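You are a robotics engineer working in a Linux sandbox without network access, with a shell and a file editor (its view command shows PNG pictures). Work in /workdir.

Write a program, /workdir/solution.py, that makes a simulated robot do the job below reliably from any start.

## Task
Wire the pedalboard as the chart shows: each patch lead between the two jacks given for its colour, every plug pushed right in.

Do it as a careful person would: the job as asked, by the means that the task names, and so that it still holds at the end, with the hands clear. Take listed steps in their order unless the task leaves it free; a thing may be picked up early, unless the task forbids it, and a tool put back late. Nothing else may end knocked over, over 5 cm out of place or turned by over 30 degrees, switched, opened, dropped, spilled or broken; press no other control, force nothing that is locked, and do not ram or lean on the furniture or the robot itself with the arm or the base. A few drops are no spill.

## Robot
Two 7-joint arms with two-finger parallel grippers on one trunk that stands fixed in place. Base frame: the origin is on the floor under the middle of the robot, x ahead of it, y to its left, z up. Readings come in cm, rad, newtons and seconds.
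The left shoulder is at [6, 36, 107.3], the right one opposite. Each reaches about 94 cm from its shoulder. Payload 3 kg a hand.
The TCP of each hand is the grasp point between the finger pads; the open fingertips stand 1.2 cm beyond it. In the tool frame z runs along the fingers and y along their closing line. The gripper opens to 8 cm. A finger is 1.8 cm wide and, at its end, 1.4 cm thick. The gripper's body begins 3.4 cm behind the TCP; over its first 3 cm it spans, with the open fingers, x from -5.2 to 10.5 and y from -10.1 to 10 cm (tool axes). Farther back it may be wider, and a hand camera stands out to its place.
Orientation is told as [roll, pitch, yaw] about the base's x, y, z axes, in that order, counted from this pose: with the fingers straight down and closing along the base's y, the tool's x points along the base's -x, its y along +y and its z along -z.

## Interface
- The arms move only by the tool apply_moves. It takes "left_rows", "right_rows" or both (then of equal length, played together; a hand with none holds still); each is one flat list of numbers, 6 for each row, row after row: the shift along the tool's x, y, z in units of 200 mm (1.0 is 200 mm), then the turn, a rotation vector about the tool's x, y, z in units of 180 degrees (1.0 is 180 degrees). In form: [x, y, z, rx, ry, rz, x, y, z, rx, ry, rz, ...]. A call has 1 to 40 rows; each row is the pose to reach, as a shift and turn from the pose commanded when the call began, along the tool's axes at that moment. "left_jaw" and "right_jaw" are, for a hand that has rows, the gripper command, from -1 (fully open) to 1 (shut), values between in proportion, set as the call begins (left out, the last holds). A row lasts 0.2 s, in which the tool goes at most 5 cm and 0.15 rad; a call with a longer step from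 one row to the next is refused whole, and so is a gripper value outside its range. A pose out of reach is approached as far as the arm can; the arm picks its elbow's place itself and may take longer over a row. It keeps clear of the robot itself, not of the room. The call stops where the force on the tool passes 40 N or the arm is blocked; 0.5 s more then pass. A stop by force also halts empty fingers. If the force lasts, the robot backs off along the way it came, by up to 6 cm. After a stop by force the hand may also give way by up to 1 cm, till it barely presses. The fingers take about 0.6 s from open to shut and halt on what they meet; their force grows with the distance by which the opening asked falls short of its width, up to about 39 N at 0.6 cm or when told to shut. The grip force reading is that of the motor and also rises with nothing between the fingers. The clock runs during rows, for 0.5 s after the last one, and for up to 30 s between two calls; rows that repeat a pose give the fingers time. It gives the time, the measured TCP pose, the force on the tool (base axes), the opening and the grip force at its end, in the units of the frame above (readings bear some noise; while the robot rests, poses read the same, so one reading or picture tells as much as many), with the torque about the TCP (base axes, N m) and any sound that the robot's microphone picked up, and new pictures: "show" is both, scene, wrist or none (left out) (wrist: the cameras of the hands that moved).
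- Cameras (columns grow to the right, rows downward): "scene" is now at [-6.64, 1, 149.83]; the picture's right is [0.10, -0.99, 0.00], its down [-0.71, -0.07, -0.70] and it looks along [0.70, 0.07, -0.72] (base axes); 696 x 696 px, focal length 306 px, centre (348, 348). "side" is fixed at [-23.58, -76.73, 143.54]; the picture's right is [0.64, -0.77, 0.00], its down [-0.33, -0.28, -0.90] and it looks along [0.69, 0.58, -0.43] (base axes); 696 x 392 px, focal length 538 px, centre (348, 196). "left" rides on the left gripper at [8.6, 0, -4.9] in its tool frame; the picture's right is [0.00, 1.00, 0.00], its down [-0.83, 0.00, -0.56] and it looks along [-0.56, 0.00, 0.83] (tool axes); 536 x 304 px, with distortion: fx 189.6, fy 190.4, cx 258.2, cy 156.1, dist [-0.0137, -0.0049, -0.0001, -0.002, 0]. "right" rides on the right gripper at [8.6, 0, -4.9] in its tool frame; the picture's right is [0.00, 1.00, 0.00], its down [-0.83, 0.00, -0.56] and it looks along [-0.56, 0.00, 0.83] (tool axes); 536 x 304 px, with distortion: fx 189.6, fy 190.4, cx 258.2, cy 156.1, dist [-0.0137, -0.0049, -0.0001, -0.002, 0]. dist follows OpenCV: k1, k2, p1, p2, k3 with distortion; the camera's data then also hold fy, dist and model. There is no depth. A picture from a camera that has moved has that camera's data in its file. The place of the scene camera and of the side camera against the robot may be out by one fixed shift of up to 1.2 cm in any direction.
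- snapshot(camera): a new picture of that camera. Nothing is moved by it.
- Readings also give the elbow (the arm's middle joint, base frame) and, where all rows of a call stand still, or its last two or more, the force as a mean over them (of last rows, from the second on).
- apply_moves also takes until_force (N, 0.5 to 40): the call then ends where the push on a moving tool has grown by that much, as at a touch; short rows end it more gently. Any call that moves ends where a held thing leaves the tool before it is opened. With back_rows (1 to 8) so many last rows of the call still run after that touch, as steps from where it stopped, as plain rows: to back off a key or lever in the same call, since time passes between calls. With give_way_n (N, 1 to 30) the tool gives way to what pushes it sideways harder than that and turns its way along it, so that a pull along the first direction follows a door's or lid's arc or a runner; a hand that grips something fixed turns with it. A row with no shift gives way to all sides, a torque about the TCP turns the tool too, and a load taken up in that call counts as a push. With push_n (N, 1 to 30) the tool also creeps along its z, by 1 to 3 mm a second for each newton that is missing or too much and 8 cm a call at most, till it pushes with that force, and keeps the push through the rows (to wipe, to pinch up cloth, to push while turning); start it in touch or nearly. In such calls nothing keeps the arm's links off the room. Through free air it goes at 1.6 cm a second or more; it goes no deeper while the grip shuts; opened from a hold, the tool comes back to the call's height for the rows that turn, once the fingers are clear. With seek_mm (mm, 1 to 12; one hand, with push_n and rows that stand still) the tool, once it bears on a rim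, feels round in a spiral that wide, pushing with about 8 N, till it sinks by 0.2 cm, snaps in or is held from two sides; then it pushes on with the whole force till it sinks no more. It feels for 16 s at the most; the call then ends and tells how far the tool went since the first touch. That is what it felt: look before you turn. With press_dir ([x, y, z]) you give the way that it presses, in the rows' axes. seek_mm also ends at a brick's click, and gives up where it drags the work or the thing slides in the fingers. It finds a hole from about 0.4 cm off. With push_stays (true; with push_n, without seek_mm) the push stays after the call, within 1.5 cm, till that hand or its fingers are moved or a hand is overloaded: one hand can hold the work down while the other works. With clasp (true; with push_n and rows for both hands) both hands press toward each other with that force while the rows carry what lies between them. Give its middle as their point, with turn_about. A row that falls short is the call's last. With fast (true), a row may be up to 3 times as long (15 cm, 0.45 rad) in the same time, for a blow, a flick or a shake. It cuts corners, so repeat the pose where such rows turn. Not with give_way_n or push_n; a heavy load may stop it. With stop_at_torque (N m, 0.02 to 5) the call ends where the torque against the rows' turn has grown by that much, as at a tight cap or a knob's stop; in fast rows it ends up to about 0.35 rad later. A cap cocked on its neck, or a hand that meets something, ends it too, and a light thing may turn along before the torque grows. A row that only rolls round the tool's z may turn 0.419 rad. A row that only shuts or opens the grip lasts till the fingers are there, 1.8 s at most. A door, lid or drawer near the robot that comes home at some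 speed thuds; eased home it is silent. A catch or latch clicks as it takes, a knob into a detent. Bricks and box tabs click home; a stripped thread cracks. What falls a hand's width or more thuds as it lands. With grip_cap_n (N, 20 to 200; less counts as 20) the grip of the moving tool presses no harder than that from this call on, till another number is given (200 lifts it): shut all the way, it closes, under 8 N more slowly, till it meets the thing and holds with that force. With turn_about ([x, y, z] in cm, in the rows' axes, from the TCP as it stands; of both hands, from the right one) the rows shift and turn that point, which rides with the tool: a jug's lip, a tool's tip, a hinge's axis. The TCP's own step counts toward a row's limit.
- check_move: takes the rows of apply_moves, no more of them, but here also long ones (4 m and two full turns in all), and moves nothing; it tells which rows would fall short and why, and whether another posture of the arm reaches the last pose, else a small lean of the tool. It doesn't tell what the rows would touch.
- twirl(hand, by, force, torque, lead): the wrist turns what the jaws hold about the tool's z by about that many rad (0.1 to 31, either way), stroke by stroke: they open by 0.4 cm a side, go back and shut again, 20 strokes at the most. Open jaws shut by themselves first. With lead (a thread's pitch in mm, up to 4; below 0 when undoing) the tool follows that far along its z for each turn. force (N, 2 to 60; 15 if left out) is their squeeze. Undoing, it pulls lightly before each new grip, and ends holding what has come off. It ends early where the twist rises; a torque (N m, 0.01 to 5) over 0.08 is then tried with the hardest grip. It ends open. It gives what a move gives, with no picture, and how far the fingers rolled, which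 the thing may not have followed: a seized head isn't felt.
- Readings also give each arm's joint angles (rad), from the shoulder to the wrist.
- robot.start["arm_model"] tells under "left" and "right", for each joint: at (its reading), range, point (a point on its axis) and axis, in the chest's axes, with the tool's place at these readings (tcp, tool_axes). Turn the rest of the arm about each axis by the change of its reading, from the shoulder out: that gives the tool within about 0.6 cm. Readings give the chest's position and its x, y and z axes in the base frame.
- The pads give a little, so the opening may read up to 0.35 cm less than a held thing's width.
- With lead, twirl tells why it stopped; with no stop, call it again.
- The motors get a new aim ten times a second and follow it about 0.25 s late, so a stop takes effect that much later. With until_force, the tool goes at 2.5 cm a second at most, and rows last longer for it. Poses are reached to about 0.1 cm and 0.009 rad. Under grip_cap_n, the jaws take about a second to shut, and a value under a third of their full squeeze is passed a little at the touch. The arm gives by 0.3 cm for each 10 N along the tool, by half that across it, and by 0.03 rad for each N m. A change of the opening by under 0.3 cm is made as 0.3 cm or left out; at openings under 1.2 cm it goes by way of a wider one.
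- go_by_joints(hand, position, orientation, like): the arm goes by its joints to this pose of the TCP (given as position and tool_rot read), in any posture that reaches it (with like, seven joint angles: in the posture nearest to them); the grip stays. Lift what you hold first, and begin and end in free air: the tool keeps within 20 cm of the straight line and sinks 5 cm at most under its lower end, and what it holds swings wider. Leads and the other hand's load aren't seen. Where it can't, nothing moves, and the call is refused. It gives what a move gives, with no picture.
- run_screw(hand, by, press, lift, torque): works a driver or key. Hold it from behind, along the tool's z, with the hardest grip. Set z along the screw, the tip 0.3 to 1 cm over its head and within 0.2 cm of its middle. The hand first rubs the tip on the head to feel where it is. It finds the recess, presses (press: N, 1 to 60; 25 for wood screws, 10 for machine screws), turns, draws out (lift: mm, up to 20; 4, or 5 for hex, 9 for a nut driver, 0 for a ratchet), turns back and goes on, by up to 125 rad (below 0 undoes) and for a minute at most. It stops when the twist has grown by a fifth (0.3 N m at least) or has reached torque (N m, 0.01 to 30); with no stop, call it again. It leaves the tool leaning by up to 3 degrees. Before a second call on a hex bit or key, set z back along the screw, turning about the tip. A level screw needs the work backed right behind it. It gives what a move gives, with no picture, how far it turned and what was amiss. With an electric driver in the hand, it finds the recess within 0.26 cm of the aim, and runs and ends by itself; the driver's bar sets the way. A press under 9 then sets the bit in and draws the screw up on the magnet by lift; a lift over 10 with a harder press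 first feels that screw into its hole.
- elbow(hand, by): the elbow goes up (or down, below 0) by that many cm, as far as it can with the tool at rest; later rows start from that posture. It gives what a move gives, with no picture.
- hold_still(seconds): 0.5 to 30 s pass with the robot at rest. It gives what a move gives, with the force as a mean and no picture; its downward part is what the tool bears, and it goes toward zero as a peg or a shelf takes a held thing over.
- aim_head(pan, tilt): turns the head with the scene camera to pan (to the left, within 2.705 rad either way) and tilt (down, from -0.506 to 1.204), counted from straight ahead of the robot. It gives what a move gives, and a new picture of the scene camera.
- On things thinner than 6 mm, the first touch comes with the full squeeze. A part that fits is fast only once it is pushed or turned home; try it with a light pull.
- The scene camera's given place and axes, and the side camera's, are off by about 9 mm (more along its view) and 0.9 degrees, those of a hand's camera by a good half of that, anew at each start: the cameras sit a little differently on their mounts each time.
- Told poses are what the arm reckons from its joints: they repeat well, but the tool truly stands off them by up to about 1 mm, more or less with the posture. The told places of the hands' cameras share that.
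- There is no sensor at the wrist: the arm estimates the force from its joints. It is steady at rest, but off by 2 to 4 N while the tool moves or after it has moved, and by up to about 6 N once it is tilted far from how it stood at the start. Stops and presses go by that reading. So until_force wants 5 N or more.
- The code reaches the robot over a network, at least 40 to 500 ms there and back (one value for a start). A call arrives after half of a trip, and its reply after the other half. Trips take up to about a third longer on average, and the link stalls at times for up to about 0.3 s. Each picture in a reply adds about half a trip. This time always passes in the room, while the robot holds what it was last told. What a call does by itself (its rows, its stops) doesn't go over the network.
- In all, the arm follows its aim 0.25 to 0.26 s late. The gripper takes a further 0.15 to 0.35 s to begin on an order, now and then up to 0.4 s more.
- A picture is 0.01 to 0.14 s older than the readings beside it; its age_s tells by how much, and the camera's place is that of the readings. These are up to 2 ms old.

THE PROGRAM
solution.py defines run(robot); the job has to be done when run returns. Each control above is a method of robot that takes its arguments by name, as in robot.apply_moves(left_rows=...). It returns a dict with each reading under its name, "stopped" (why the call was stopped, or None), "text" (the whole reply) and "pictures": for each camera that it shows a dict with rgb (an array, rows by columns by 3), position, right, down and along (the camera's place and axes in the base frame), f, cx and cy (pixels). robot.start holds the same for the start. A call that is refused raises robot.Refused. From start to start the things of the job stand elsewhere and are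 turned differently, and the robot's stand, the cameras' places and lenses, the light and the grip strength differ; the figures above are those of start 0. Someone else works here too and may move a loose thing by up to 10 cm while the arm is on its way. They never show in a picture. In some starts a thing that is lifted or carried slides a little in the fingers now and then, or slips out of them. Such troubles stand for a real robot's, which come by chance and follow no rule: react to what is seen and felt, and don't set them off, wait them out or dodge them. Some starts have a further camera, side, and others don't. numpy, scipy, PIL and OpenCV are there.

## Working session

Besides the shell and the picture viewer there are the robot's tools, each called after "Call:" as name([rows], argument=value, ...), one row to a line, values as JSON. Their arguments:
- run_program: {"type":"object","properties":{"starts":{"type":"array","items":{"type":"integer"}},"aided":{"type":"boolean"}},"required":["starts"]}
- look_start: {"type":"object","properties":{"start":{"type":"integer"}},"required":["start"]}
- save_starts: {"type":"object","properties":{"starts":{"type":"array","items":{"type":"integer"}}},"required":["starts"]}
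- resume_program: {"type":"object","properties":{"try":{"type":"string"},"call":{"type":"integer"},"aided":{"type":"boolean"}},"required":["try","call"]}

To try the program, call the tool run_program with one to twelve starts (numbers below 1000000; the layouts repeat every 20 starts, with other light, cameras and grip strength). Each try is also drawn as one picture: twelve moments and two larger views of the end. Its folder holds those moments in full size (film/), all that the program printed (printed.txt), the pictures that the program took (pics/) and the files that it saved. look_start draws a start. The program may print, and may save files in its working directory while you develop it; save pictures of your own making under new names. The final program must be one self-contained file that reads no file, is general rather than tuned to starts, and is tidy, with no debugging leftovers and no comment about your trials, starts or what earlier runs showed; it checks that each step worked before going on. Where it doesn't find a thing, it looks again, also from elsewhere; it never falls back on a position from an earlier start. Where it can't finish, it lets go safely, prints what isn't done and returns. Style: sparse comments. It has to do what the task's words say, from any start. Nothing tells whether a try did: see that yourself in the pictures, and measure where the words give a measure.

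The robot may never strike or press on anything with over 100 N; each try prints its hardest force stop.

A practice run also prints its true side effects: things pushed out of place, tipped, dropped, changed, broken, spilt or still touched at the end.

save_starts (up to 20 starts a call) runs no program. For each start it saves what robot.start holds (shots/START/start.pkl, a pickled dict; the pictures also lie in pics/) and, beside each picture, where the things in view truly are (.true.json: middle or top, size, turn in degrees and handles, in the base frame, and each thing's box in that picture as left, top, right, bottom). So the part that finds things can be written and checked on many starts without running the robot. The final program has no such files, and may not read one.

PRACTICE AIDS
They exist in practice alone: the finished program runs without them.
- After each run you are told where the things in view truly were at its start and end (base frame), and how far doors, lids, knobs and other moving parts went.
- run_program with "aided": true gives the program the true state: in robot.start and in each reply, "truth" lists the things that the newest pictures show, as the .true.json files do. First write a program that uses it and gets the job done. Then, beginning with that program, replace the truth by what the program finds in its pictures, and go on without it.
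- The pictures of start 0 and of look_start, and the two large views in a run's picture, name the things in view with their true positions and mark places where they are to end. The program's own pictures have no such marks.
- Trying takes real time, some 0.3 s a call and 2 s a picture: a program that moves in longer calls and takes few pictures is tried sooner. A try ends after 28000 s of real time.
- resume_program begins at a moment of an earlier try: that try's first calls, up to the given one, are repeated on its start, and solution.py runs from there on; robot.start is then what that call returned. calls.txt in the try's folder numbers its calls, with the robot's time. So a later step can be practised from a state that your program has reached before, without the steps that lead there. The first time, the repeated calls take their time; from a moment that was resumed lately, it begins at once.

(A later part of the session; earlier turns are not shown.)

Call:
run_program(starts=[3,14], aided=true)

```text
start 3: the program ran to its end; ended at 212 s after 76 calls; force stops 0; side effects: none; picture: runs/022_start3/film.png
truly, at the start (base frame, cm): red patch lead middle [61.7, -12.5, 76.2]; red jack plug middle [73.7, -10.8, 76.6], turned -90.0 degrees; red jack plug middle [73.7, -14.2, 76.6], turned -90.0 degrees; yellow patch lead middle [61.7, 1.9, 76.2]; yellow jack plug middle [73.7, 3.6, 76.6], turned -90.0 degrees; yellow jack plug middle [73.7, 0.2, 76.6], turned -90.0 degrees; blue patch lead middle [61.7, -26.9, 76.2]; blue jack plug middle [73.7, -25.2, 76.6], turned -90.0 degrees; blue jack plug middle [73.7, -28.6, 76.6], turned -90.0 degrees; green patch lead middle [61.7, -5.3, 76.2]; green jack plug middle [73.7, -3.6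, 76.6], turned -90.0 degrees; green jack plug middle [73.7, -7.0, 76.6], turned -90.0 degrees; white patch lead middle [61.7, -19.7, 76.2]; white jack plug middle [73.7, -18.0, 76.6], turned -90.0 degrees; white jack plug middle [73.7, -21.4, 76.6], turned -90.0 degrees; pedalboard middle [72.8, 33.0, 80.1], turned -90.0 degrees
truly, at the end (base frame, cm): red patch lead middle [61.7, -12.5, 76.2]; red jack plug middle [73.7, -10.8, 76.6], turned -90.0 degrees; red jack plug middle [73.7, -14.2, 76.6], turned -90.0 degrees; yellow patch lead middle [55.7, 47.4, 78.2]; yellow jack plug middle [66.9, 44.4, 80.3], turned -91.0 degrees; yellow jack plug middle [67.1, 50.3, 80.3], turned -90.0 degrees; blue patch lead middle [61.7, -26.9, 76.2]; blue jack plug middle [73.7, -25.2, 76.6], turned -90.0 degrees; blue jack plug middle [73.7, -28.6, 76.6], turned -90.0 degrees; green patch lead middle [61.7, -5.3, 76.2]; green jack plug middle [73.7, -3.6, 76.6], turned -90.0 degrees; green jack plug middle [73.7, -7.0, 76.6], turned -90.0 degrees; white patch lead middle [61.7, -19.7, 76.2]; white jack plug middle [73.7, -18.0, 76.6], turned -90.0 degrees; white jack plug middle [73.7, -21.4, 76.6], turned -90.0 degrees; pedalboard middle [73.1, 33.0, 80.1], turned -90.0 degrees
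the yellow plug missed its jack; trying again

start 14: the program ran to its end; ended at 145 s after 52 calls; force stops 0; side effects: none; picture: runs/022_start14/film.png
truly, at the start (base frame, cm): red patch lead middle [61.7, -22.5, 76.2]; red jack plug middle [73.7, -20.8, 76.6], turned -90.0 degrees; red jack plug middle [73.7, -24.3, 76.6], turned -90.0 degrees; yellow patch lead middle [61.7, -8.1, 76.2]; yellow jack plug middle [73.7, -6.4, 76.6], turned -90.0 degrees; yellow jack plug middle [73.7, -9.9, 76.6], turned -90.0 degrees; blue patch lead middle [61.7, -37.0, 76.2]; blue jack plug middle [73.7, -35.2, 76.6], turned -90.0 degrees; blue jack plug middle [73.7, -38.7, 76.6], turned -90.0 degrees; green patch lead middle [61.7, -15.3, 76.2]; green jack plug middle [73.7, -13.6, 76.6], turned -90.0 degrees; green jack plug middle [73.7, -17.1, 76.6], turned -90.0 degrees; white patch lead middle [61.7, -29.7, 76.2]; white jack plug middle [73.7, -28.0, 76.6], turned -90.0 degrees; white jack plug middle [73.7, -31.5, 76.6], turned -90.0 degrees; pedalboard middle [72.8, 23.0, 80.1], turned -90.0 degrees
truly, at the end (base frame, cm): red patch lead middle [61.7, -22.5, 76.2]; red jack plug middle [73.7, -20.8, 76.6], turned -90.0 degrees; red jack plug middle [73.7, -24.3, 76.6], turned -90.0 degrees; yellow patch lead middle [55.8, 39.5, 78.3]; yellow jack plug middle [66.7, 40.2, 80.3], turned -91.0 degrees; yellow jack plug middle [66.8, 34.3, 80.3], turned -90.0 degrees; blue patch lead middle [61.7, -37.0, 76.2]; blue jack plug middle [73.7, -35.2, 76.6], turned -90.0 degrees; blue jack plug middle [73.7, -38.7, 76.6], turned -90.0 degrees; green patch lead middle [61.7, -15.3, 76.2]; green jack plug middle [73.7, -13.6, 76.6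], turned -90.0 degrees; green jack plug middle [73.7, -17.1, 76.6], turned -90.0 degrees; white patch lead middle [61.7, -29.7, 76.2]; white jack plug middle [73.7, -28.0, 76.6], turned -90.0 degrees; white jack plug middle [73.7, -31.5, 76.6], turned -90.0 degrees; pedalboard middle [72.9, 23.0, 80.1], turned -90.0 degrees
```

```bash
cd /workdir; cut -c1-210 runs/022_start3/log.txt
```

```text
   0.0    . __init__<__init__ l [ 59.48  23.77 112.79] [0.  0.  0.1] [0. 0. 0.] 7.99   pic0
   0.0    . __init__<__init__ r [ 45.51 -25.65 105.4 ] [0. 0. 0.] [0. 0. 0.] 7.99   pic1
   3.0    . park<survey l [ 42.05  52.01 107.99] [-0.1  0.   0.1] [ 1.1 -0.4  0.2] 7.99   pic2
   6.0    . park<survey r [ 41.98 -52.02 108.01] [0. 0. 0.] [0.1 2.3 0.8] 7.99   pic3
   6.0 glance 0.67 [67.41 34.33 77.99  0.  ] 0.56 [ 90.67 -11.36  94.11   0.  ]
  10.6    . survey l [50.37 34.28 98.  ] [0.  0.1 0.1] [-0.3  0.9  1.2] 7.99   pic4
  12.9    . survey l [61.46 46.34 86.98] [ -0.1 -14.9  -0.4] [0.5 0.4 0.9] 7.99   pic5
  14.9    . survey l [52.42 34.32 88.96] [ -0.1 -15.1   0.2] [ 1.8  2.2 -1. ] 7.99   pic6
  16.8    . survey l [61.46 22.3  86.89] [  0.  -15.    0.1] [0.6 0.5 0. ] 7.99   pic7
  16.8 calibrate left [ 0.03 -0.02 -0.32] [ 0.14  0.33 -0.05] [66.98 33.07 80.31  0.09] 35 35 0.15 [ 0.01  0.05 -0.01 -0.06]
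  16.8 calibrate left [ 0.03 -0.03 -0.31] [ 0.11  0.31 -0.05] [66.98 33.07 80.32  0.06] 30 30 0.13 [-0.    0.03  0.   -0.03]
  21.1    . park<survey l [ 42.    51.94 108.11] [ 0.2 -0.4 -0.4] [ 1.4  0.2 -0.3] 7.99   
  25.5    . survey r [50.05 11.1  97.3 ] [0. 0. 0.] [ 1.  -1.5 -0.1] 7.99   pic8
  27.4    . survey r [59.93 14.03 89.32] [ -0.2 -15.1   0. ] [-0.5 -0.2  1.6] 7.99   pic9
  29.1    . survey r [55.05  5.05 90.33] [  0.1 -14.9   0.4] [-0.2  0.1 -1. ] 7.99   pic10
  32.1    . chart_view<survey r [ 69.67 -11.47 110.11] [  0.3 -27.9  -0.5] [-0.2  0.4  0. ] 7.99   pic11
  34.0    . table_view<survey r [ 70.   -11.4   94.57] [-0.2 -0.1  0.3] [0.5 3.1 1.9] 7.99   pic12
  34.0 calibrate right [ 0.4  -0.47  0.28] [-0.47 -0.01 -0.12] [67.   32.99 80.44  0.13] 20 20 0.24 [-0.04  0.19 -0.05 -0.07]
  34.0 calibrate right [ 0.42 -0.47  0.28] [-0.43 -0.04 -0.06] [67.   32.98 80.44  0.11] 20 20 0.25 [-0.04  0.29 -0.05 -0.13]
  34.0 chart 0.64 [ 89.02 -12.8   96.84   0.  ] {'red': [0, 4], 'yellow': [1, 2], 'green': [6, 9], 'blue': [3, 8], 'white': [5, 7]}
  34.0 spot red [(0.79, array([ 72.82, -14.2 ,  76.62,   0.  ])), (0.78, array([ 72.82, -10.8 ,  76.62,   0.  ]))]
  34.0 spot yellow [(0.72, array([72.82,  0.2 , 76.62,  3.  ])), (0.7, array([72.82,  3.6 , 76.62,  3.  ]))]
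  34.0 spot green [(0.8, array([72.87, -7.05, 76.62,  0.  ])), (0.79, array([72.87, -3.6 , 76.62,  0.  ]))]
  34.0 spot blue [(0.74, array([ 72.82, -25.25,  76.62,  -3.  ])), (0.73, array([ 72.82, -28.7 ,  76.62,  -3.  ]))]
  34.0 spot white [(0.72, array([ 72.87, -18.15,  76.62,  -3.  ])), (0.69, array([ 72.92, -21.65,  76.62,  -3.  ])), (0.29, array([ 78.32, -11.9 ,  76.62, -93.  ]))]
  34.0 survey [66.98 33.07 80.32  0.06] [ 89.02 -12.8   96.84   0.  ] {'red': [0, 4], 'yellow': [1, 2], 'green': [6, 9], 'blue': [3, 8], 'white': [5, 7]} {'red': [array([ 72.82, -14.2 ,  76.62,   0.  ]), array(
  34.0 order ('yellow', 'red', 'white', 'green', 'blue')
  40.4    . table_view<hunt r [72.24  1.95 89.64] [ 0.   0.1 -0.2] [ 2.1  0.5 -1. ] 7.99   pic13
  40.4 spot yellow [(0.78, array([72.82,  3.7 , 76.62,  3.  ])), (0.75, array([72.82,  0.2 , 76.62,  0.  ]))]
  40.4 PLAN yellow left [72.82  0.2  76.62  0.  ] 1 5.23 True
  45.5    . park<pick r [ 42.12 -52.14 107.99] [-0.1 -0.2  0.4] [-0.2  1.   0.7] 7.99   
  50.4    . pick l [72.63  0.32 81.28] [  4.3 -14.6  -1.1] [0.4 0.2 1.2] 2.05   pic14
  50.4 fit yellow 0.65 [72.67  0.3  76.62  0.  ] skew 0 open 2.1
  51.8    . pick<_run_code l [72.47  0.25 79.45] [  4.3 -15.   -1.1] [0.8 0.4 1. ] 2.05   
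  53.9    . pick<_run_code l [72.42  0.27 77.59] [  3.8 -15.   -0.9] [ 0.5 -0.1  1.9] 2.05   
  55.9    . grip<pick l [72.42  0.28 77.59] [  3.8 -15.   -0.9] [0.6 0.1 2.1] 1.24   pic15 inhand [ 1.28 -0.04 -0.99] tilt 90
  55.9 held Hold(colour='yellow', tilt=np.float64(15.01149423242757), drop=np.float64(0.9659016544467818), taken_from=array([72.67,  0.3 , 76.62,  0.  ])) 1.24
  60.3    . swing_over<_run_code l [ 73.78   3.57 123.59] [  0.4 -54.9  -0.3] [-0.3 -1.4 -2.1] 1.24   
  65.2    . swing_over<_run_code l [ 66.96  38.25 123.56] [ -0.4 -55.    0.8] [ 0.4 -1.1 -0.8] 1.24   
  65.2 hang [('y', [59.9, 39.8, 83.7], 3), ('y', [68.6, 38.2, 123.7], 130)]
  70.5    . swing_over<_run_code l [56.01 40.43 94.69] [  0.2 -15.2  -0.4] [ 0.2  0.  -0.2] 1.24   
  72.5    . face<insert l [60.88 53.78 88.71] [  0.  -14.8   0.4] [ 1.1  0.  -0.5] 1.24   pic16 inhand [ 1.32  0.01 -1.  ] tilt 90
  72.5 track [66.98 33.06 80.32  0.11] 10 10 True 19.0
  74.2    . insert<_run_code l [60.2  50.17 81.36] [  0.  -14.9  -0.1] [1.1 0.6 1.3] 1.24   
  75.3    . insert<_run_code l [60.96 50.31 81.36] [  0.  -15.3  -0.1] [ 0.8 -0.1  0.3] 1.24   
  76.6    . insert<_run_code l [61.6  50.24 81.3 ] [  0.  -14.9   0.3] [ 0.2  0.5 -0.6] 1.24   pic17 inhand [ 1.4  -0.05 -1.  ] tilt 90
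  80.1    . insert<_run_code l [63.56 50.21 81.27] [  0.  -15.    0.3] [ 2.8  0.4 -0.4] 1.24  stopped in row 14 (left hand): the force on the tool changed 
  80.1 push 1 -1.69 [ 2.6 -0.1  0.2] False
  83.9    . drive_home<insert l [63.91 50.25 81.28] [ -0.3 -15.    0.2] [-4.6 -2.3  0.7] 1.24   
  83.9 twist 0.55 [-1.34 -0.    0.96] [-4.8 -2.8  1.3] False
  87.9    . drive_home<insert l [64.17 50.24 81.3 ] [  0.  -14.7   0.1] [-6.8 -1.   0.7] 1.24   
  87.9 twist 0.41 [-1.08 -0.01  0.98] [-7.  -1.5  1.3] False
  91.8    . drive_home<insert l [64.51 50.24 81.34] [ -0.2 -14.9   0.3] [-6.9 -1.5  1.2] 1.24   
  91.8 twist 0.33 [-0.74 -0.01  1.02] [-7.1 -2.   1.8] False
  95.6    . drive_home<insert l [64.7  50.26 81.3 ] [ -0.3 -14.7   0.3] [-15.2  -2.5   3.7] 1.24   
  95.6 twist 0.33 [-0.55  0.01  0.98] [-15.4  -3.    4.3] False
  99.5    . drive_home<insert l [64.92 50.25 81.32] [ -0.2 -14.8   0.3] [-6.1 -0.8  0.4] 1.24   
  99.5 twist 0.05 [-0.33 -0.    1.  ] [-6.3 -1.3  1. ] False
 103.5    . drive_home<insert l [65.15 50.23 81.31] [ -0.2 -14.8   0.3] [-10.   -0.4   3.1] 1.24   
 103.5 twist 0.36 [-0.1  -0.02  0.99] [-10.2  -0.9   3.7] False
 107.4    . drive_home<insert l [65.4  50.26 81.32] [ -0.3 -14.7   0.2] [-11.   0.   3.] 1.24   
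 107.4 twist 0.23 [0.15 0.01 1.  ] [-11.2  -0.5   3.6] False
 111.3    . drive_home<insert l [65.64 50.25 81.34] [ -0.4 -14.6   0.3] [-7.9 -0.6  0.8] 1.24   
 111.3 twist 0.19 [ 0.39 -0.01  1.02] [-8.1 -1.1  1.4] False
 115.2    . drive_home<insert l [65.84 50.26 81.33] [ -0.3 -14.7   0.4] [-9.7  0.1  1.3] 1.24 snap  
 115.2 twist 0.3 [0.59 0.   1.01] [-9.9 -0.4  1.9] True
 116.0    . shift<drive_home l [65.85 50.26 81.33] [ -0.3 -14.7   0.3] [-2.8  0.2  0.3] 1.24   
 118.1    . grip<release l [65.92 50.23 81.33] [ -0.3 -14.8   0.3] [ 0.  -0.1 -0.3] 2.24   
 119.5    . release<drive_home l [65.92 50.29 84.32] [ -0.3 -14.8   0.4] [ 1.7  0.1 -1.8] 2.24   
 121.8    . table_view<hunt l [57.85 38.24 89.53] [ 0.  -0.1  0.1] [ 1.8  1.1 -0.5] 2.24   pic18
 121.8 spot yellow [(0.48, array([ 57.72,  37.04,  76.62, -57.  ])), (0.26, array([  64.37,   53.24,   76.62, -138.  ]))]
 121.8 PLAN yellow left [ 57.72  37.04  76.62 -57.  ] 2 -0.77 True
 125.8    . pick l [57.51 37.17 81.54] [  4.3 -14.8 -48.4] [0.6 0.  1.8] 3.24   pic19
 125.8 fit yellow 0.64 [ 57.62  36.89  76.62 -57.  ] skew 10 open 3.24
 127.0    . pick<_run_code l [57.44 37.12 79.42] [  4.3 -14.9 -48.4] [1.5 0.7 1.6] 3.24   
 129.1    . pick<_run_code l [57.45 36.93 77.61] [  4.1 -15.1 -48. ] [0.9 0.4 1.5] 3.24   
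 131.2    . grip<pick l [57.43 36.95 77.62] [  4.1 -15.1 -47.5] [0.9 1.1 1.3] 1.24   pic20 inhand [ 1.28  0.05 -1.03] tilt 90
 131.2 held Hold(colour='yellow', tilt=np.float64(15.12608579145373), drop=np.float64(0.9959016544467829), taken_from=array([ 57.62,  36.89,  76.62, -57.  ])) 1.24
 134.5    . face<insert l [60.97 40.9  88.76] [  0.  -15.1  -0.1] [ 1.  -0.3  0.1] 1.24   pic21 inhand [ 1.23  0.   -0.96] tilt 93
 134.5 track [67.17 33.13 80.32 -0.13] 14 14 True 38.0
 136.4    . insert<_run_code l [60.37 44.33 81.35] [  0.  -15.1  -0.1] [1.  0.1 1.1] 1.24   
 137.4    . insert<_run_code l [61.29 44.49 81.34] [  0.  -15.1  -0.1] [-1.3 -0.7 -0.8] 1.24   
 138.7    . insert<_run_code l [61.85 44.49 81.41] [  0.  -15.1   0. ] [-0.7 -0.7 -0.5] 1.24   pic22 inhand [ 1.25 -0.09 -1.01] tilt 93
 141.3    . insert<_run_code l [62.79 44.46 81.37] [  0.  -15.   -0.2] [ 1.  -0.5 -1.2] 1.24  stopped in row 10 (left hand): the force on the tool changed 
 141.3 push 2 -2.7 [ 1.7  0.2 -0.7] False
 142.4    . insert<_run_code l [61.01 44.46 81.41] [  0.  -15.   -0.2] [ 1.5 -0.6 -1.5] 1.24   
 146.3    . put_down<insert l [57.51 37.08 79.63] [  0.3 -15.5 -56.9] [1.8 1.4 3.1] 1.24   
 148.3    . put_down<insert l [57.47 37.08 77.71] [ -0.1 -15.3 -56.9] [ 1.6 -0.8  2. ] 1.24   
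 150.4    . grip<release l [57.46 37.1  77.7 ] [  0.1 -15.  -57.3] [ 1.7 -1.3  2. ] 2.75   
 151.9    . release<put_down l [57.43 37.1  80.6 ] [  0.1 -14.9 -57.2] [ 0.6  1.2 -0.9] 2.75   
 151.9 TROUBLE the yellow plug missed its jack
 155.4    . table_view<hunt l [57.1  36.91 89.71] [-0.4  0.  -0.1] [1.1 0.5 0.8] 2.75   pic23
 155.4 spot yellow [(0.48, array([ 57.57,  37.04,  76.62, -57.  ])), (0.27, array([  64.62,   53.34,   76.62, -135.  ]))]
 155.4 PLAN yellow left [ 57.57  37.04  76.62 -57.  ] 2 -0.77 True
 159.6    . pick l [57.4  37.28 81.48] [  4.3 -14.7 -57.9] [ 1.  -0.6  1.6] 2.75   pic24
 159.6 fit yellow 0.63 [ 57.57  36.84  76.62 -57.  ] skew 0 open 2.9
 161.1    . pick<_run_code l [57.34 37.01 79.42] [  4.1 -15.  -58.2] [ 0.7  0.2 -0.1] 2.75   
 163.1    . pick<_run_code l [57.43 36.98 77.65] [  4.1 -15.  -58.2] [-0.2 -0.6  1.6] 2.75   
 165.2    . grip<pick l [57.42 37.   77.61] [  4.1 -15.  -57.7] [ 0.3 -0.3  1.2] 1.24   pic25 inhand [ 1.26  0.03 -1.02] tilt 90
 165.2 held Hold(colour='yellow', tilt=np.float64(15.011494232427573), drop=np.float64(0.9859016544467778), taken_from=array([ 57.57,  36.84,  76.62, -57.  ])) 1.24
 168.8    . face<insert l [61.26 40.92 88.77] [  0.2 -14.9  -0.5] [1.2 0.3 0.8] 1.24   pic26 inhand [ 1.24 -0.01 -0.97] tilt 90
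 168.8 track [67.15 33.11 80.32 -0.16] 13 13 True 32.1
 170.6    . insert<_run_code l [60.34 44.38 81.35] [ -0.2 -14.9   0. ] [0.7 0.1 1.3] 1.24   
 171.7    . insert<_run_code l [61.25 44.45 81.37] [  0.2 -15.4   0. ] [-0.8  0.2 -0.8] 1.24   
 172.9    . insert<_run_code l [61.89 44.48 81.36] [ -0.3 -14.8  -0.4] [0.4 0.5 0.8] 1.24   pic27 inhand [ 1.21 -0.07 -0.96] tilt 90
 176.5    . insert<_run_code l [63.99 44.38 81.27] [ -0.1 -14.9  -0.2] [ 3.4 -0.1 -0.8] 1.24  stopped in row 14 (left hand): the force on the tool changed 
 176.5 push 2 -1.49 [ 3.  -0.6 -1.6] False
 180.4    . drive_home<insert l [64.29 44.38 81.3 ] [ -0.1 -14.7  -0.3] [-3.8 -1.3 -0.8] 1.24   
 180.4 twist 0.55 [-1.19 -0.04  0.98] [-4.2 -1.8 -1.6] False
 184.3    . drive_home<insert l [64.57 44.4  81.27] [  0.1 -14.6  -0.2] [-10.7  -1.8  -0.2] 1.22   
 184.3 twist 0.43 [-0.91 -0.02  0.95] [-11.1  -2.3  -1. ] False
 188.1    . drive_home<insert l [64.68 44.37 81.22] [ -0.1 -14.3   0. ] [-9.5 -1.9 -0.1] 1.22   
 188.1 twist 0.2 [-0.8  -0.05  0.9 ] [-9.9 -2.4 -0.9] False
 192.2    . drive_home<insert l [64.85 44.38 81.23] [  0.  -14.2   0. ] [-12.1  -1.3   0.4] 1.22   
 192.2 twist 0.24 [-0.63 -0.04  0.91] [-12.5  -1.8  -0.4] False
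 196.1    . drive_home<insert l [65.1  44.4  81.22] [ -0.1 -14.2   0. ] [-9.1 -1.2 -0.3] 1.24   
 196.1 twist 0.15 [-0.38 -0.02  0.9 ] [-9.5 -1.7 -1.1] False
 199.9    . drive_home<insert l [65.34 44.42 81.23] [ -0.3 -14.2  -0.1] [-8.7 -1.6  0.2] 1.24   
 199.9 twist 0.25 [-0.14  0.    0.91] [-9.1 -2.1 -0.6] False
 203.8    . drive_home<insert l [65.6  44.39 81.24] [  0.1 -14.1  -0.1] [-11.5  -1.2   0. ] 1.24   
 203.8 twist 0.26 [ 0.12 -0.03  0.92] [-11.9  -1.7  -0.8] False
 207.7    . drive_home<insert l [65.8  44.4  81.23] [ -0.2 -14.2   0. ] [-8.8 -1.6 -1. ] 1.24 snap  
 207.7 twist 0.17 [ 0.32 -0.02  0.91] [-9.2 -2.1 -1.8] True
 208.5    . shift<drive_home l [65.8  44.4  81.23] [ -0.1 -14.3   0. ] [-1.9 -0.5 -1.8] 1.24   
 210.4    . grip<release l [65.86 44.42 81.35] [ -0.1 -14.8   0. ] [ 0.8  0.2 -1. ] 2.24   
 211.8    . release<drive_home l [65.85 44.37 84.42] [ -0.1 -14.8   0. ] [ 0.8 -0.6 -1. ] 2.24   
```

```bash
cd /workdir && wc -l src/*.py && cat build.py && cat src/a_base.py && cat src/dbg.py && cat src/x1.py
```

```text
  137 src/a_base.py
  249 src/b_see.py
   85 src/c_arm.py
  535 src/d_job.py
   28 src/dbg.py
    9 src/x1.py
 1043 total
import sys,re
final='final' in sys.argv
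parts=['a_base','b_see']+([] if final else ['dbg'])+['c_arm','d_job']+[a for a in sys.argv[1:] if a!='final']
s=''.join(open(f'/workdir/src/{p}.py').read() for p in parts)
if final: s=''.join(l for l in s.splitlines(True) if not l.rstrip().endswith('#D'))
open('/workdir/solution.py','w').write(s)
compile(s,'solution.py','exec');print(len(s.splitlines()),'lines')
"""Wire a pedalboard with patch leads as its chart shows. Lengths are in cm, angles in degrees."""
import itertools
from collections import namedtuple

import cv2
import numpy as np
from scipy.optimize import least_squares
from scipy.spatial.transform import Rotation

UP = np.array([0.0, 0.0, 1.0])
FINGERS_DOWN = np.diag([-1.0, 1.0, -1.0])
PAD = np.array([0.2, 4.38, 0.06])  # middle of an open finger's pad, tool axes

# The pedalboard's frame lies midway along the row of jacks, with x into the pedals.
PEDALS = ("white", "yellow", "black", "teal", "purple")
PEDAL_Y = 9.5 * np.arange(2, -3, -1)
JACKS = np.array([[0.0, y + side, 0.0] for y in PEDAL_Y for side in (1.8, -1.8)])
JACK_HEIGHT = 4.4


def turn(axis, degrees):
    return Rotation.from_euler(axis, degrees, degrees=True).as_matrix()


def attitude(tilt, yaw=0.0, roll=0.0):
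    return turn("z", yaw) @ turn("x", roll) @ turn("y", -tilt) @ FINGERS_DOWN


def place(pose, points):
    """Points of a frame that stands at pose (x, y, z, yaw), in base axes."""
    return np.asarray(points, float) @ turn("z", pose[3]).T + pose[:3]


def local(pose, points):
    return (np.asarray(points, float) - pose[:3]) @ turn("z", pose[3])


def grid(*axes):
    return np.stack(np.meshgrid(*axes, indexing="ij"), -1).reshape(-1, len(axes))


def span(half, step):
    return np.arange(-round(half / step), round(half / step) + 1) * step


def wrap(degrees):
    return (degrees + 180) % 360 - 180


class View:
    """A picture with its camera, corrected by the mount error (shift, rotation vector)."""

    def __init__(self, picture, mount=np.zeros(6), gain=np.ones(3), fingers=None):
        self.picture = picture
        self.gain = gain
        self.fingers = fingers
        axes = np.array([picture[k] for k in ("right", "down", "along")], float).T
        self.eye = np.array(picture["position"], float) + axes @ mount[:3]
        self.axes = axes @ Rotation.from_rotvec(mount[3:]).as_matrix()
        self.focal = np.array([picture["f"], picture.get("fy", picture["f"])])
        self.centre = np.array([picture["cx"], picture["cy"]])
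        self.dist = np.array(picture.get("dist", np.zeros(5)), float)

    @property
    def rgb(self):
        return (self.picture["rgb"] * self.gain).astype(np.float32)

    def distort(self, n):
        k1, k2, p1, p2, k3 = self.dist
        x, y = n[..., 0], n[..., 1]
        r = np.minimum(x * x + y * y, 3.5)
        g = 1 + r * (k1 + r * (k2 + r * k3))
        return np.stack([x * g + 2 * p1 * x * y + p2 * (r + 2 * x * x),
                         y * g + 2 * p2 * x * y + p1 * (r + 2 * y * y)], -1)

    def project(self, points):
        q = (np.asarray(points, float) - self.eye) @ self.axes
        n = np.clip(q[..., :2] / np.maximum(q[..., 2:], 1e-3), -4, 4)
        return self.distort(n) * self.focal + self.centre

    def ray(self, pixels):
        seen = (np.asarray(pixels, float) - self.centre) / self.focal
        n = seen
        for _ in range(12):
            n = n + seen - self.distort(n)
        d = np.concatenate([n, np.ones_like(n[..., :1])], -1) @ self.axes.T
        return d / np.linalg.norm(d, axis=-1, keepdims=True)

    def on_level(self, pixels, z):
        d = self.ray(pixels)
        return self.eye + d * (z - self.eye[2]) / d[..., 2:]

    def shows(self, points, margin=3):
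        uv = self.project(points)
        size = np.array(self.picture["rgb"].shape[1::-1])
        return np.all((uv > margin) & (uv < size - 1 - margin), -1)

    def clear_of_fingers(self, points):
        u, v = np.moveaxis(self.project(points), -1, 0)
        if self.fingers is None:
            return np.ones(u.shape, bool)
        (left, top), (right, _) = self.project(self.fingers)
        below = v - top + 4
        return (below < 0) | (u < left - 4 - 1.4 * below) | (u > right + 4 + 1.4 * below)

    def sample(self, image, points):
        """The image's values at a rows x columns array of points; zero outside the picture."""
        uv = self.project(points).astype(np.float32)
        return cv2.remap(image, uv[..., 0], uv[..., 1], cv2.INTER_LINEAR)


def find_pads(pictures, expected):
    """Pixels of the two finger pads: the dark blobs that stay put while the scenery changes."""
    bright = cv2.GaussianBlur(np.max([p["rgb"].max(2) for p in pictures], 0).astype(np.float32), (0, 0), 0.7)
    found = []
    for u, v in np.round(expected).astype(int):
        left, top = u - 65, v - 60
        part = bright[top:top + 120, left:left + 130]
        pad = cv2.blur(part, (13, 21)).min()
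        dark = (part < pad + 0.3 * (np.median(part) - pad)).astype(np.uint8)
        dark = cv2.morphologyEx(dark, cv2.MORPH_OPEN, np.ones((7, 7), np.uint8))
        _, _, stats, middles = cv2.connectedComponentsWithStats(dark)
        if len(stats) < 2:
            return None
        k = 1 + stats[1:, cv2.CC_STAT_AREA].argmax()
        if not 950 < stats[k, cv2.CC_STAT_AREA] < 2300:
            return None
        found.append(middles[k] + (left, top))
    return np.array(found)


def white_balance(pictures):
    """Channel gains that turn the bright, nearly colourless parts of the room grey."""
    rgb = np.concatenate([p["rgb"][::4, ::4].reshape(-1, 3) for p in pictures]).astype(float) + 1
    rgb = rgb[(rgb.min(1) > np.percentile(rgb.min(1), 60)) & (rgb.max(1) < 250)]
    grey = np.median(rgb / rgb.mean(1, keepdims=True), 0)
    return 1 / grey


import pickle, sys, time
class Dbg:
    def __init__(s):
        s.f=open('log.txt','w');s.items=[];s.clock=0;s.n=0
        np.set_printoptions(precision=2,suppress=True,linewidth=250)
    def log(s,*a):
        print('%6.1f'%s.clock,*[round(float(x),2) if isinstance(x,(float,np.floating)) else x for x in a],file=s.f,flush=True)
    def reply(s,arm,r):
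        s.clock=r.get('clock',s.clock);s.n+=1
        fr=sys._getframe(2);names=[]
        while fr and len(names)<8: names.append(fr.f_code.co_name);fr=fr.f_back
        tag='<'.join([n for n in names if n not in('play','move','read','cross','travel','look','wire','run','<module>','step')][:2])
        extra=''
        if arm.picture is not None:
            s.items.append((tag,arm.side,arm.mount.copy(),arm.gain.copy(),{k:v for k,v in r.items() if k not in('text','arm_model')}))
            extra='pic%d'%(len(s.items)-1)
            if arm.width<1.5 or arm.hold:
                T=[t for t in r.get('truth',[]) if 'plug' in t['name'] and np.linalg.norm(np.array(t['centre'])-arm.position)<4]
                for t in sorted(T,key=lambda t:np.linalg.norm(np.array(t['centre'])-arm.position))[:1]:
                    extra+=' inhand %s tilt %s'%((np.array(t['centre'])-arm.position)@arm.axes@attitude(15).T,t['tilt'])
        s.log('   .',tag,arm.side[0],arm.position,np.round(np.degrees(r[arm.side+'_tool_rot']),1),arm.force,arm.width,r.get('heard') or '',(arm.stopped or '')[:60],extra)
    def scene(s,robot,tag):
        if 'truth' not in robot.start: return
        r=robot.snapshot(camera='scene');s.log(tag,[(t['name'][0],t['centre'],t['tilt']) for t in r['truth'] if 'plug' in t['name'] and t['centre'][2]>77.5 and abs(t['centre'][2]-80.3)>0.15])
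    def save(s): pickle.dump(s.items,open('log.pkl','wb'))
DBG=Dbg()

def run(robot):
    job = Job(robot)
    try:
        job.survey()
        DBG.log("order", job.order())
        job.wire("yellow")
    finally:
        DBG.save()
```

```bash
cd /workdir && cat src/b_see.py
```

```text
# Hue (degrees), hue tolerance and full strength of each colour in log-chroma space.
TINTS = {"red": (35, 14, 0.85), "yellow": (81, 14, 0.8), "green": (158, 24, 0.5),
         "teal": (202, 24, 0.55), "blue": (243, 22, 0.65), "purple": (304, 28, 0.42)}
LEADS = ("red", "yellow", "green", "blue", "white")


def chroma(rgb):
    r, g, b = np.moveaxis(np.log(rgb + 10), -1, 0)
    return (r - g) / 2 ** 0.5 + 1j * (r + g - 2 * b) / 6 ** 0.5


def tint(rgb, colour):
    hue, tolerance, full = TINTS[colour]
    c = chroma(rgb)
    off = wrap(np.angle(c, deg=True) - hue) / tolerance
    floor = 0.55 if colour == "yellow" else 0.35  # wood is a pale yellow
    return (np.clip((abs(c) / full - floor) / (1 - floor), 0, 1) * np.exp(-off ** 4)).astype(np.float32)


def box(x, y, z):
    return grid(x, y, z).astype(float)


def rod(start, end, radius):
    a = np.linspace(0, 2 * np.pi, 16, endpoint=False)
    return np.array([[x, radius * np.cos(t), radius * np.sin(t)] for x in (start, end) for t in a])


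# A model lists convex parts: the map that each shows in, its weight, its corners and what hides it.
PEDAL_MODEL = [(c, 1 / 3, box((0, 11.6), (y - 3.55, y + 3.55), (-2.0, 2.6)), [])
               for c, y in zip(PEDALS, PEDAL_Y) if c in TINTS]

# The chart's frame lies in the middle box of its diagram, with x up the sheet and z out of it.
CHART_LEAN = 20
CHART_Y = 8.0 * np.arange(2, -3, -1)
CHART_MODEL = [(c, 1 / 3, box((-2.95, 2.95), (y - 3.35, y + 3.35), (0,)), [])
               for c, y in zip(PEDALS, CHART_Y) if c in TINTS]
CHART_BULK = np.array([[x, y, z] for x, z in ((-8.3, -22), (8, -22), (2.5, 7), (8, 7)) for y in (-21, 21)])

# A plug's frame lies in the middle of its coloured body, with x toward the tip.
PLUG_RADIUS = 0.7
PLUG_SHOULDER = 1.45
PLUG_TIP = 4.5
BODY = rod(-PLUG_SHOULDER, PLUG_SHOULDER, PLUG_RADIUS)
RELIEF = rod(-2.25, -PLUG_SHOULDER, 0.38)
CABLE = rod(-3.8, -2.25, 0.22)
PLUG_MODEL = [("body", 0.6, BODY, [RELIEF]), ("dark", 0.25, RELIEF, [CABLE]), ("body", 0.15, CABLE, [])]


def level_grid(centre, reach, step):
    x, y = span(reach[0], step), span(reach[1], step)
    return centre + np.stack(np.broadcast_arrays(x[:, None], y[None, :], 0.0), -1)


def outline(view, parts, plane):
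    """Mask of convex parts as the camera sees them on a level grid."""
    mask = np.zeros(plane.shape[:2], np.uint8)
    corner, step = plane[0, 0], plane[0, 1, 1] - plane[0, 0, 1]
    for part in parts:
        d = part - view.eye
        flat = view.eye + d * (corner[2] - view.eye[2]) / np.minimum(d[:, 2:], -0.5)
        hull = cv2.convexHull(((flat - corner)[:, 1::-1] / step).astype(np.float32))
        cv2.fillConvexPoly(mask, np.round(hull * 16).astype(np.int32), 1, shift=4)
    return mask


def search(view, model, maps, centre, reach, yaws, step, size, rim):
    """Score a model's silhouette round centre; gives the places, their scores and best yaws."""
    plane = level_grid(centre, np.add(reach, size), step)
    window = level_grid(centre, size, step)
    images = maps(view, plane, step)
    disc = cv2.getStructuringElement(cv2.MORPH_ELLIPSE, (2 * round(rim / step) + 1,) * 2)
    scores = []
    for yaw in yaws:
        pose, score = np.r_[centre, yaw], 0
        for name, weight, part, hidden in model:
            inside = outline(view, [place(pose, part)], window)
            inside &= 1 - outline(view, [place(pose, p) for p in hidden], window)
            around = cv2.dilate(inside, disc) - inside
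            kernel = inside / max(inside.sum(), 1) - around / max(around.sum(), 1)
            score = score + weight * cv2.matchTemplate(images[name], kernel.astype(np.float32), cv2.TM_CCORR)
        scores.append(score)
    rows, columns = scores[0].shape
    places = plane[len(window) // 2:, window.shape[1] // 2:][:rows, :columns]
    return places, np.max(scores, 0), np.asarray(yaws)[np.argmax(scores, 0)]


def best_of(places, scores, yaws):
    k = np.unravel_index(scores.argmax(), scores.shape)
    return float(scores[k]), np.r_[places[k], yaws[k]]


def find_row(view, model, centre, reach, heights, yaws, step, hidden=()):
    """Score and pose of the pedals, or of their boxes on the chart."""
    tints = {part[0]: tint(view.rgb, part[0]) for part in model}

    def maps(view, plane, _):
        usable = 1 - outline(view, hidden, plane)
        return {c: view.sample(image, plane) * usable for c, image in tints.items()}

    def best(centre, reach, heights, yaws, step):
        found = []
        for z in heights:
            along = view.eye + (centre - view.eye) * (z - view.eye[2]) / (centre[2] - view.eye[2])
            found.append(best_of(*search(view, model, maps, along, reach, yaws, step, (30, 32), 1.6)))
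        return max(found, key=lambda f: f[0])

    _, pose = best(np.asarray(centre, float), reach, heights, yaws, step)
    rise = (heights[1] - heights[0]) * span(0.67, 0.33) if len(heights) > 1 else np.zeros(1)
    return best(pose[:3], (3, 3), pose[2] + rise, pose[3] + span(3, 1.5), step / 2)


def plug_maps(colour, hidden):
    def maps(view, plane, step):
        rgb = view.sample(view.rgb, plane)
        usable = view.shows(plane) & view.clear_of_fingers(plane)
        usable &= outline(view, hidden, plane) == 0
        light = np.log(rgb.max(-1) + 10)
        shrink = step / 0.3
        small = cv2.resize(np.where(usable, light, np.median(light)), None, fx=shrink, fy=shrink,
                           interpolation=cv2.INTER_AREA)
        ground = cv2.medianBlur((small * 45).astype(np.uint8), 15) / np.float32(45)
        ground = cv2.resize(ground, light.shape[::-1])
        pale = np.clip(1.6 - abs(chroma(rgb)) / 0.15, 0, 1)
        if colour == "white":
            body = np.clip((light - ground) / 0.2, 0, 1) * pale
        else:
            body = tint(rgb, colour)
        dark = np.clip((ground - light - 0.3) / 0.6, 0, 1)
        return {"body": (body * usable).astype(np.float32), "dark": (dark * usable).astype(np.float32)}
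    return maps


def fit_plug(view, colour, pose, hidden=(), reach=0.9):
    return best_of(*search(view, PLUG_MODEL, plug_maps(colour, hidden), pose[:3], (reach, reach),
                           pose[3] + span(15, 3), 0.05, (4.6, 4.6), 0.45))


def find_plugs(view, colour, centre, reach, hidden=(), count=3):
    """The likeliest plugs of a colour that lie level round centre, as (score, pose), best first."""
    places, scores, yaws = search(view, PLUG_MODEL, plug_maps(colour, hidden), centre, reach,
                                  np.arange(-180, 180, 15), 0.15, (4.6, 4.6), 0.45)
    fits = []
    for _ in range(count):
        score, pose = best_of(places, scores, yaws)
        if score < 0.15:
            break
        scores[np.linalg.norm(places - pose[:3], axis=-1) < 1.3] = 0
        fits += [fit_plug(view, colour, pose + (0, 0, 0, flip), hidden) for flip in (0, 180)]
    found = []
    for score, pose in sorted(fits, key=lambda f: -f[0]):
        if not any((abs(local(other, pose[:3])[:2]) < (4.5, 1.2)).all() for _, other in found):
            found.append((score, np.r_[pose[:3], wrap(pose[3])]))
    return found


def face_patch(view, image, pose, point, half, step=0.04):
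    y, z = span(half[0], step), span(half[1], step)
    points = place(pose, point + np.stack(np.broadcast_arrays(0.0, y[None, :], z[:, None]), -1))
    return points, view.sample(image, points)


def match_face(view, image, pose, point, template, reach, mask=None, step=0.04):
    """Correlation and pixel of a template's best fit on the pedals' fronts near point."""
    half = (np.array(template.shape[::-1]) - 1) // 2
    points, patch = face_patch(view, image, pose, point, half * step + reach)
    fit = np.nan_to_num(cv2.matchTemplate(patch, template, cv2.TM_CCOEFF_NORMED, mask=mask), posinf=0, neginf=0)
    row, column = np.unravel_index(fit.argmax(), fit.shape)
    if not (0 < row < fit.shape[0] - 1 and 0 < column < fit.shape[1] - 1):
        return 0.0, None
    return float(fit[row, column]), view.project(points[row + half[1], column + half[0]])


RADII = np.hypot(*np.meshgrid(span(0.48, 0.04), span(0.48, 0.04)))
HOLE = np.clip((RADII - 0.30) / 0.08, 0, 1).astype(np.float32)
HOLE_MASK = (RADII < 0.48).astype(np.float32)
LABEL = np.array([0.0, 0.0, 1.65])
LABEL_SIZE = (1.6, 0.72)


def sight_jacks(view, pose, jacks, reach, labels=None):
    """Pairs of a pedalboard point and its pixel: the holes of the jacks and the print above them."""
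    grey, pairs = view.rgb.sum(2), []
    for k, jack in enumerate(JACKS):
        wanted = [(jack, HOLE, HOLE_MASK, 0.8)] if k in jacks else []
        if labels and k in labels:
            wanted.append((jack + LABEL, labels[k], None, 0.8))
        for point, template, mask, least in wanted:
            at = place(pose, point)
            facing = -local(pose, view.eye)[0] / np.linalg.norm(at - view.eye)
            if view.shows(at, 12) and facing > 0.5 and view.clear_of_fingers(at):
                score, pixel = match_face(view, grey, pose, point, template, reach, mask)
                if score > least:
                    pairs.append((point, pixel))
    return pairs


def find_chart(view, centre, reach, depths, yaw, hidden):
    """Score and pose of the chart, and the two jacks of each colour (None if they can't be read)."""
    frame = turn("z", yaw) @ turn("y", CHART_LEAN - 90)
    flat = View(view.picture, gain=view.gain, fingers=None if view.fingers is None else view.fingers @ frame)
    flat.eye, flat.axes = view.eye @ frame, frame.T @ view.axes
    centre = centre @ frame
    score, pose = find_row(flat, CHART_MODEL, centre, reach, centre[2] + depths, [0.0], 0.5,
                           [part @ frame for part in hidden])
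    return score, np.r_[frame @ pose[:3], yaw], read_chart(flat, pose)


def read_chart(view, pose):
    """Sort the ports of the diagram by the colour of the line that leaves each."""
    rgb, ends = view.rgb, {c: [] for c in LEADS}
    for k in range(len(JACKS)):
        port = (-3.8, CHART_Y[k // 2] + (-1.58 if k % 2 else 1.58), 0)
        points = place(pose, level_grid(np.array(port), (0.4, 0.9), 0.1))
        if not (view.shows(points).all() and view.clear_of_fingers(points).all()):
            return None
        stub = view.sample(rgb, points).mean(0)
        c = chroma(stub) - chroma(stub[stub.sum(1).argmax()])
        c = c[abs(c).argmax()]
        if abs(c) > 0.14:
            ends[min(LEADS[:4], key=lambda n: abs(wrap(np.angle(c, deg=True) - TINTS[n][0])))].append(k)
        elif stub.sum(1).min() < 0.92 * stub.sum(1).max():
            ends["white"].append(k)
    return ends if all(len(pair) == 2 for pair in ends.values()) else None


def fit_pose(residuals, start, spread):
    """Robust fit to pixel residuals, near start; gives the values and which pixels agree."""
    def scaled(x):
        return np.r_[residuals(x).ravel() / 0.4, (x - start) / spread]

    x = least_squares(scaled, start, loss="soft_l1", x_scale=spread).x
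    return x, np.linalg.norm(residuals(x), axis=1) < 1.5


def colours_agree(view, pose):
    """Whether the pedals in sight have the colours that they should have at this pose."""
    rgb = view.rgb
    for colour, y in zip(PEDALS, PEDAL_Y):
        points = place(pose, grid((0.0,), y + span(3, 0.5), (0.8, 2.4)))
        points = points[view.shows(points) & view.clear_of_fingers(points)][None]
        if points.shape[1] > 16:
            front = view.sample(rgb, points)
            share = {c: (tint(front, c) > 0.25).mean() for c in PEDALS if c in TINTS}
            if share.pop(colour, 1) < 0.25 or max(share.values()) > 0.6:
                return False
    return True
```

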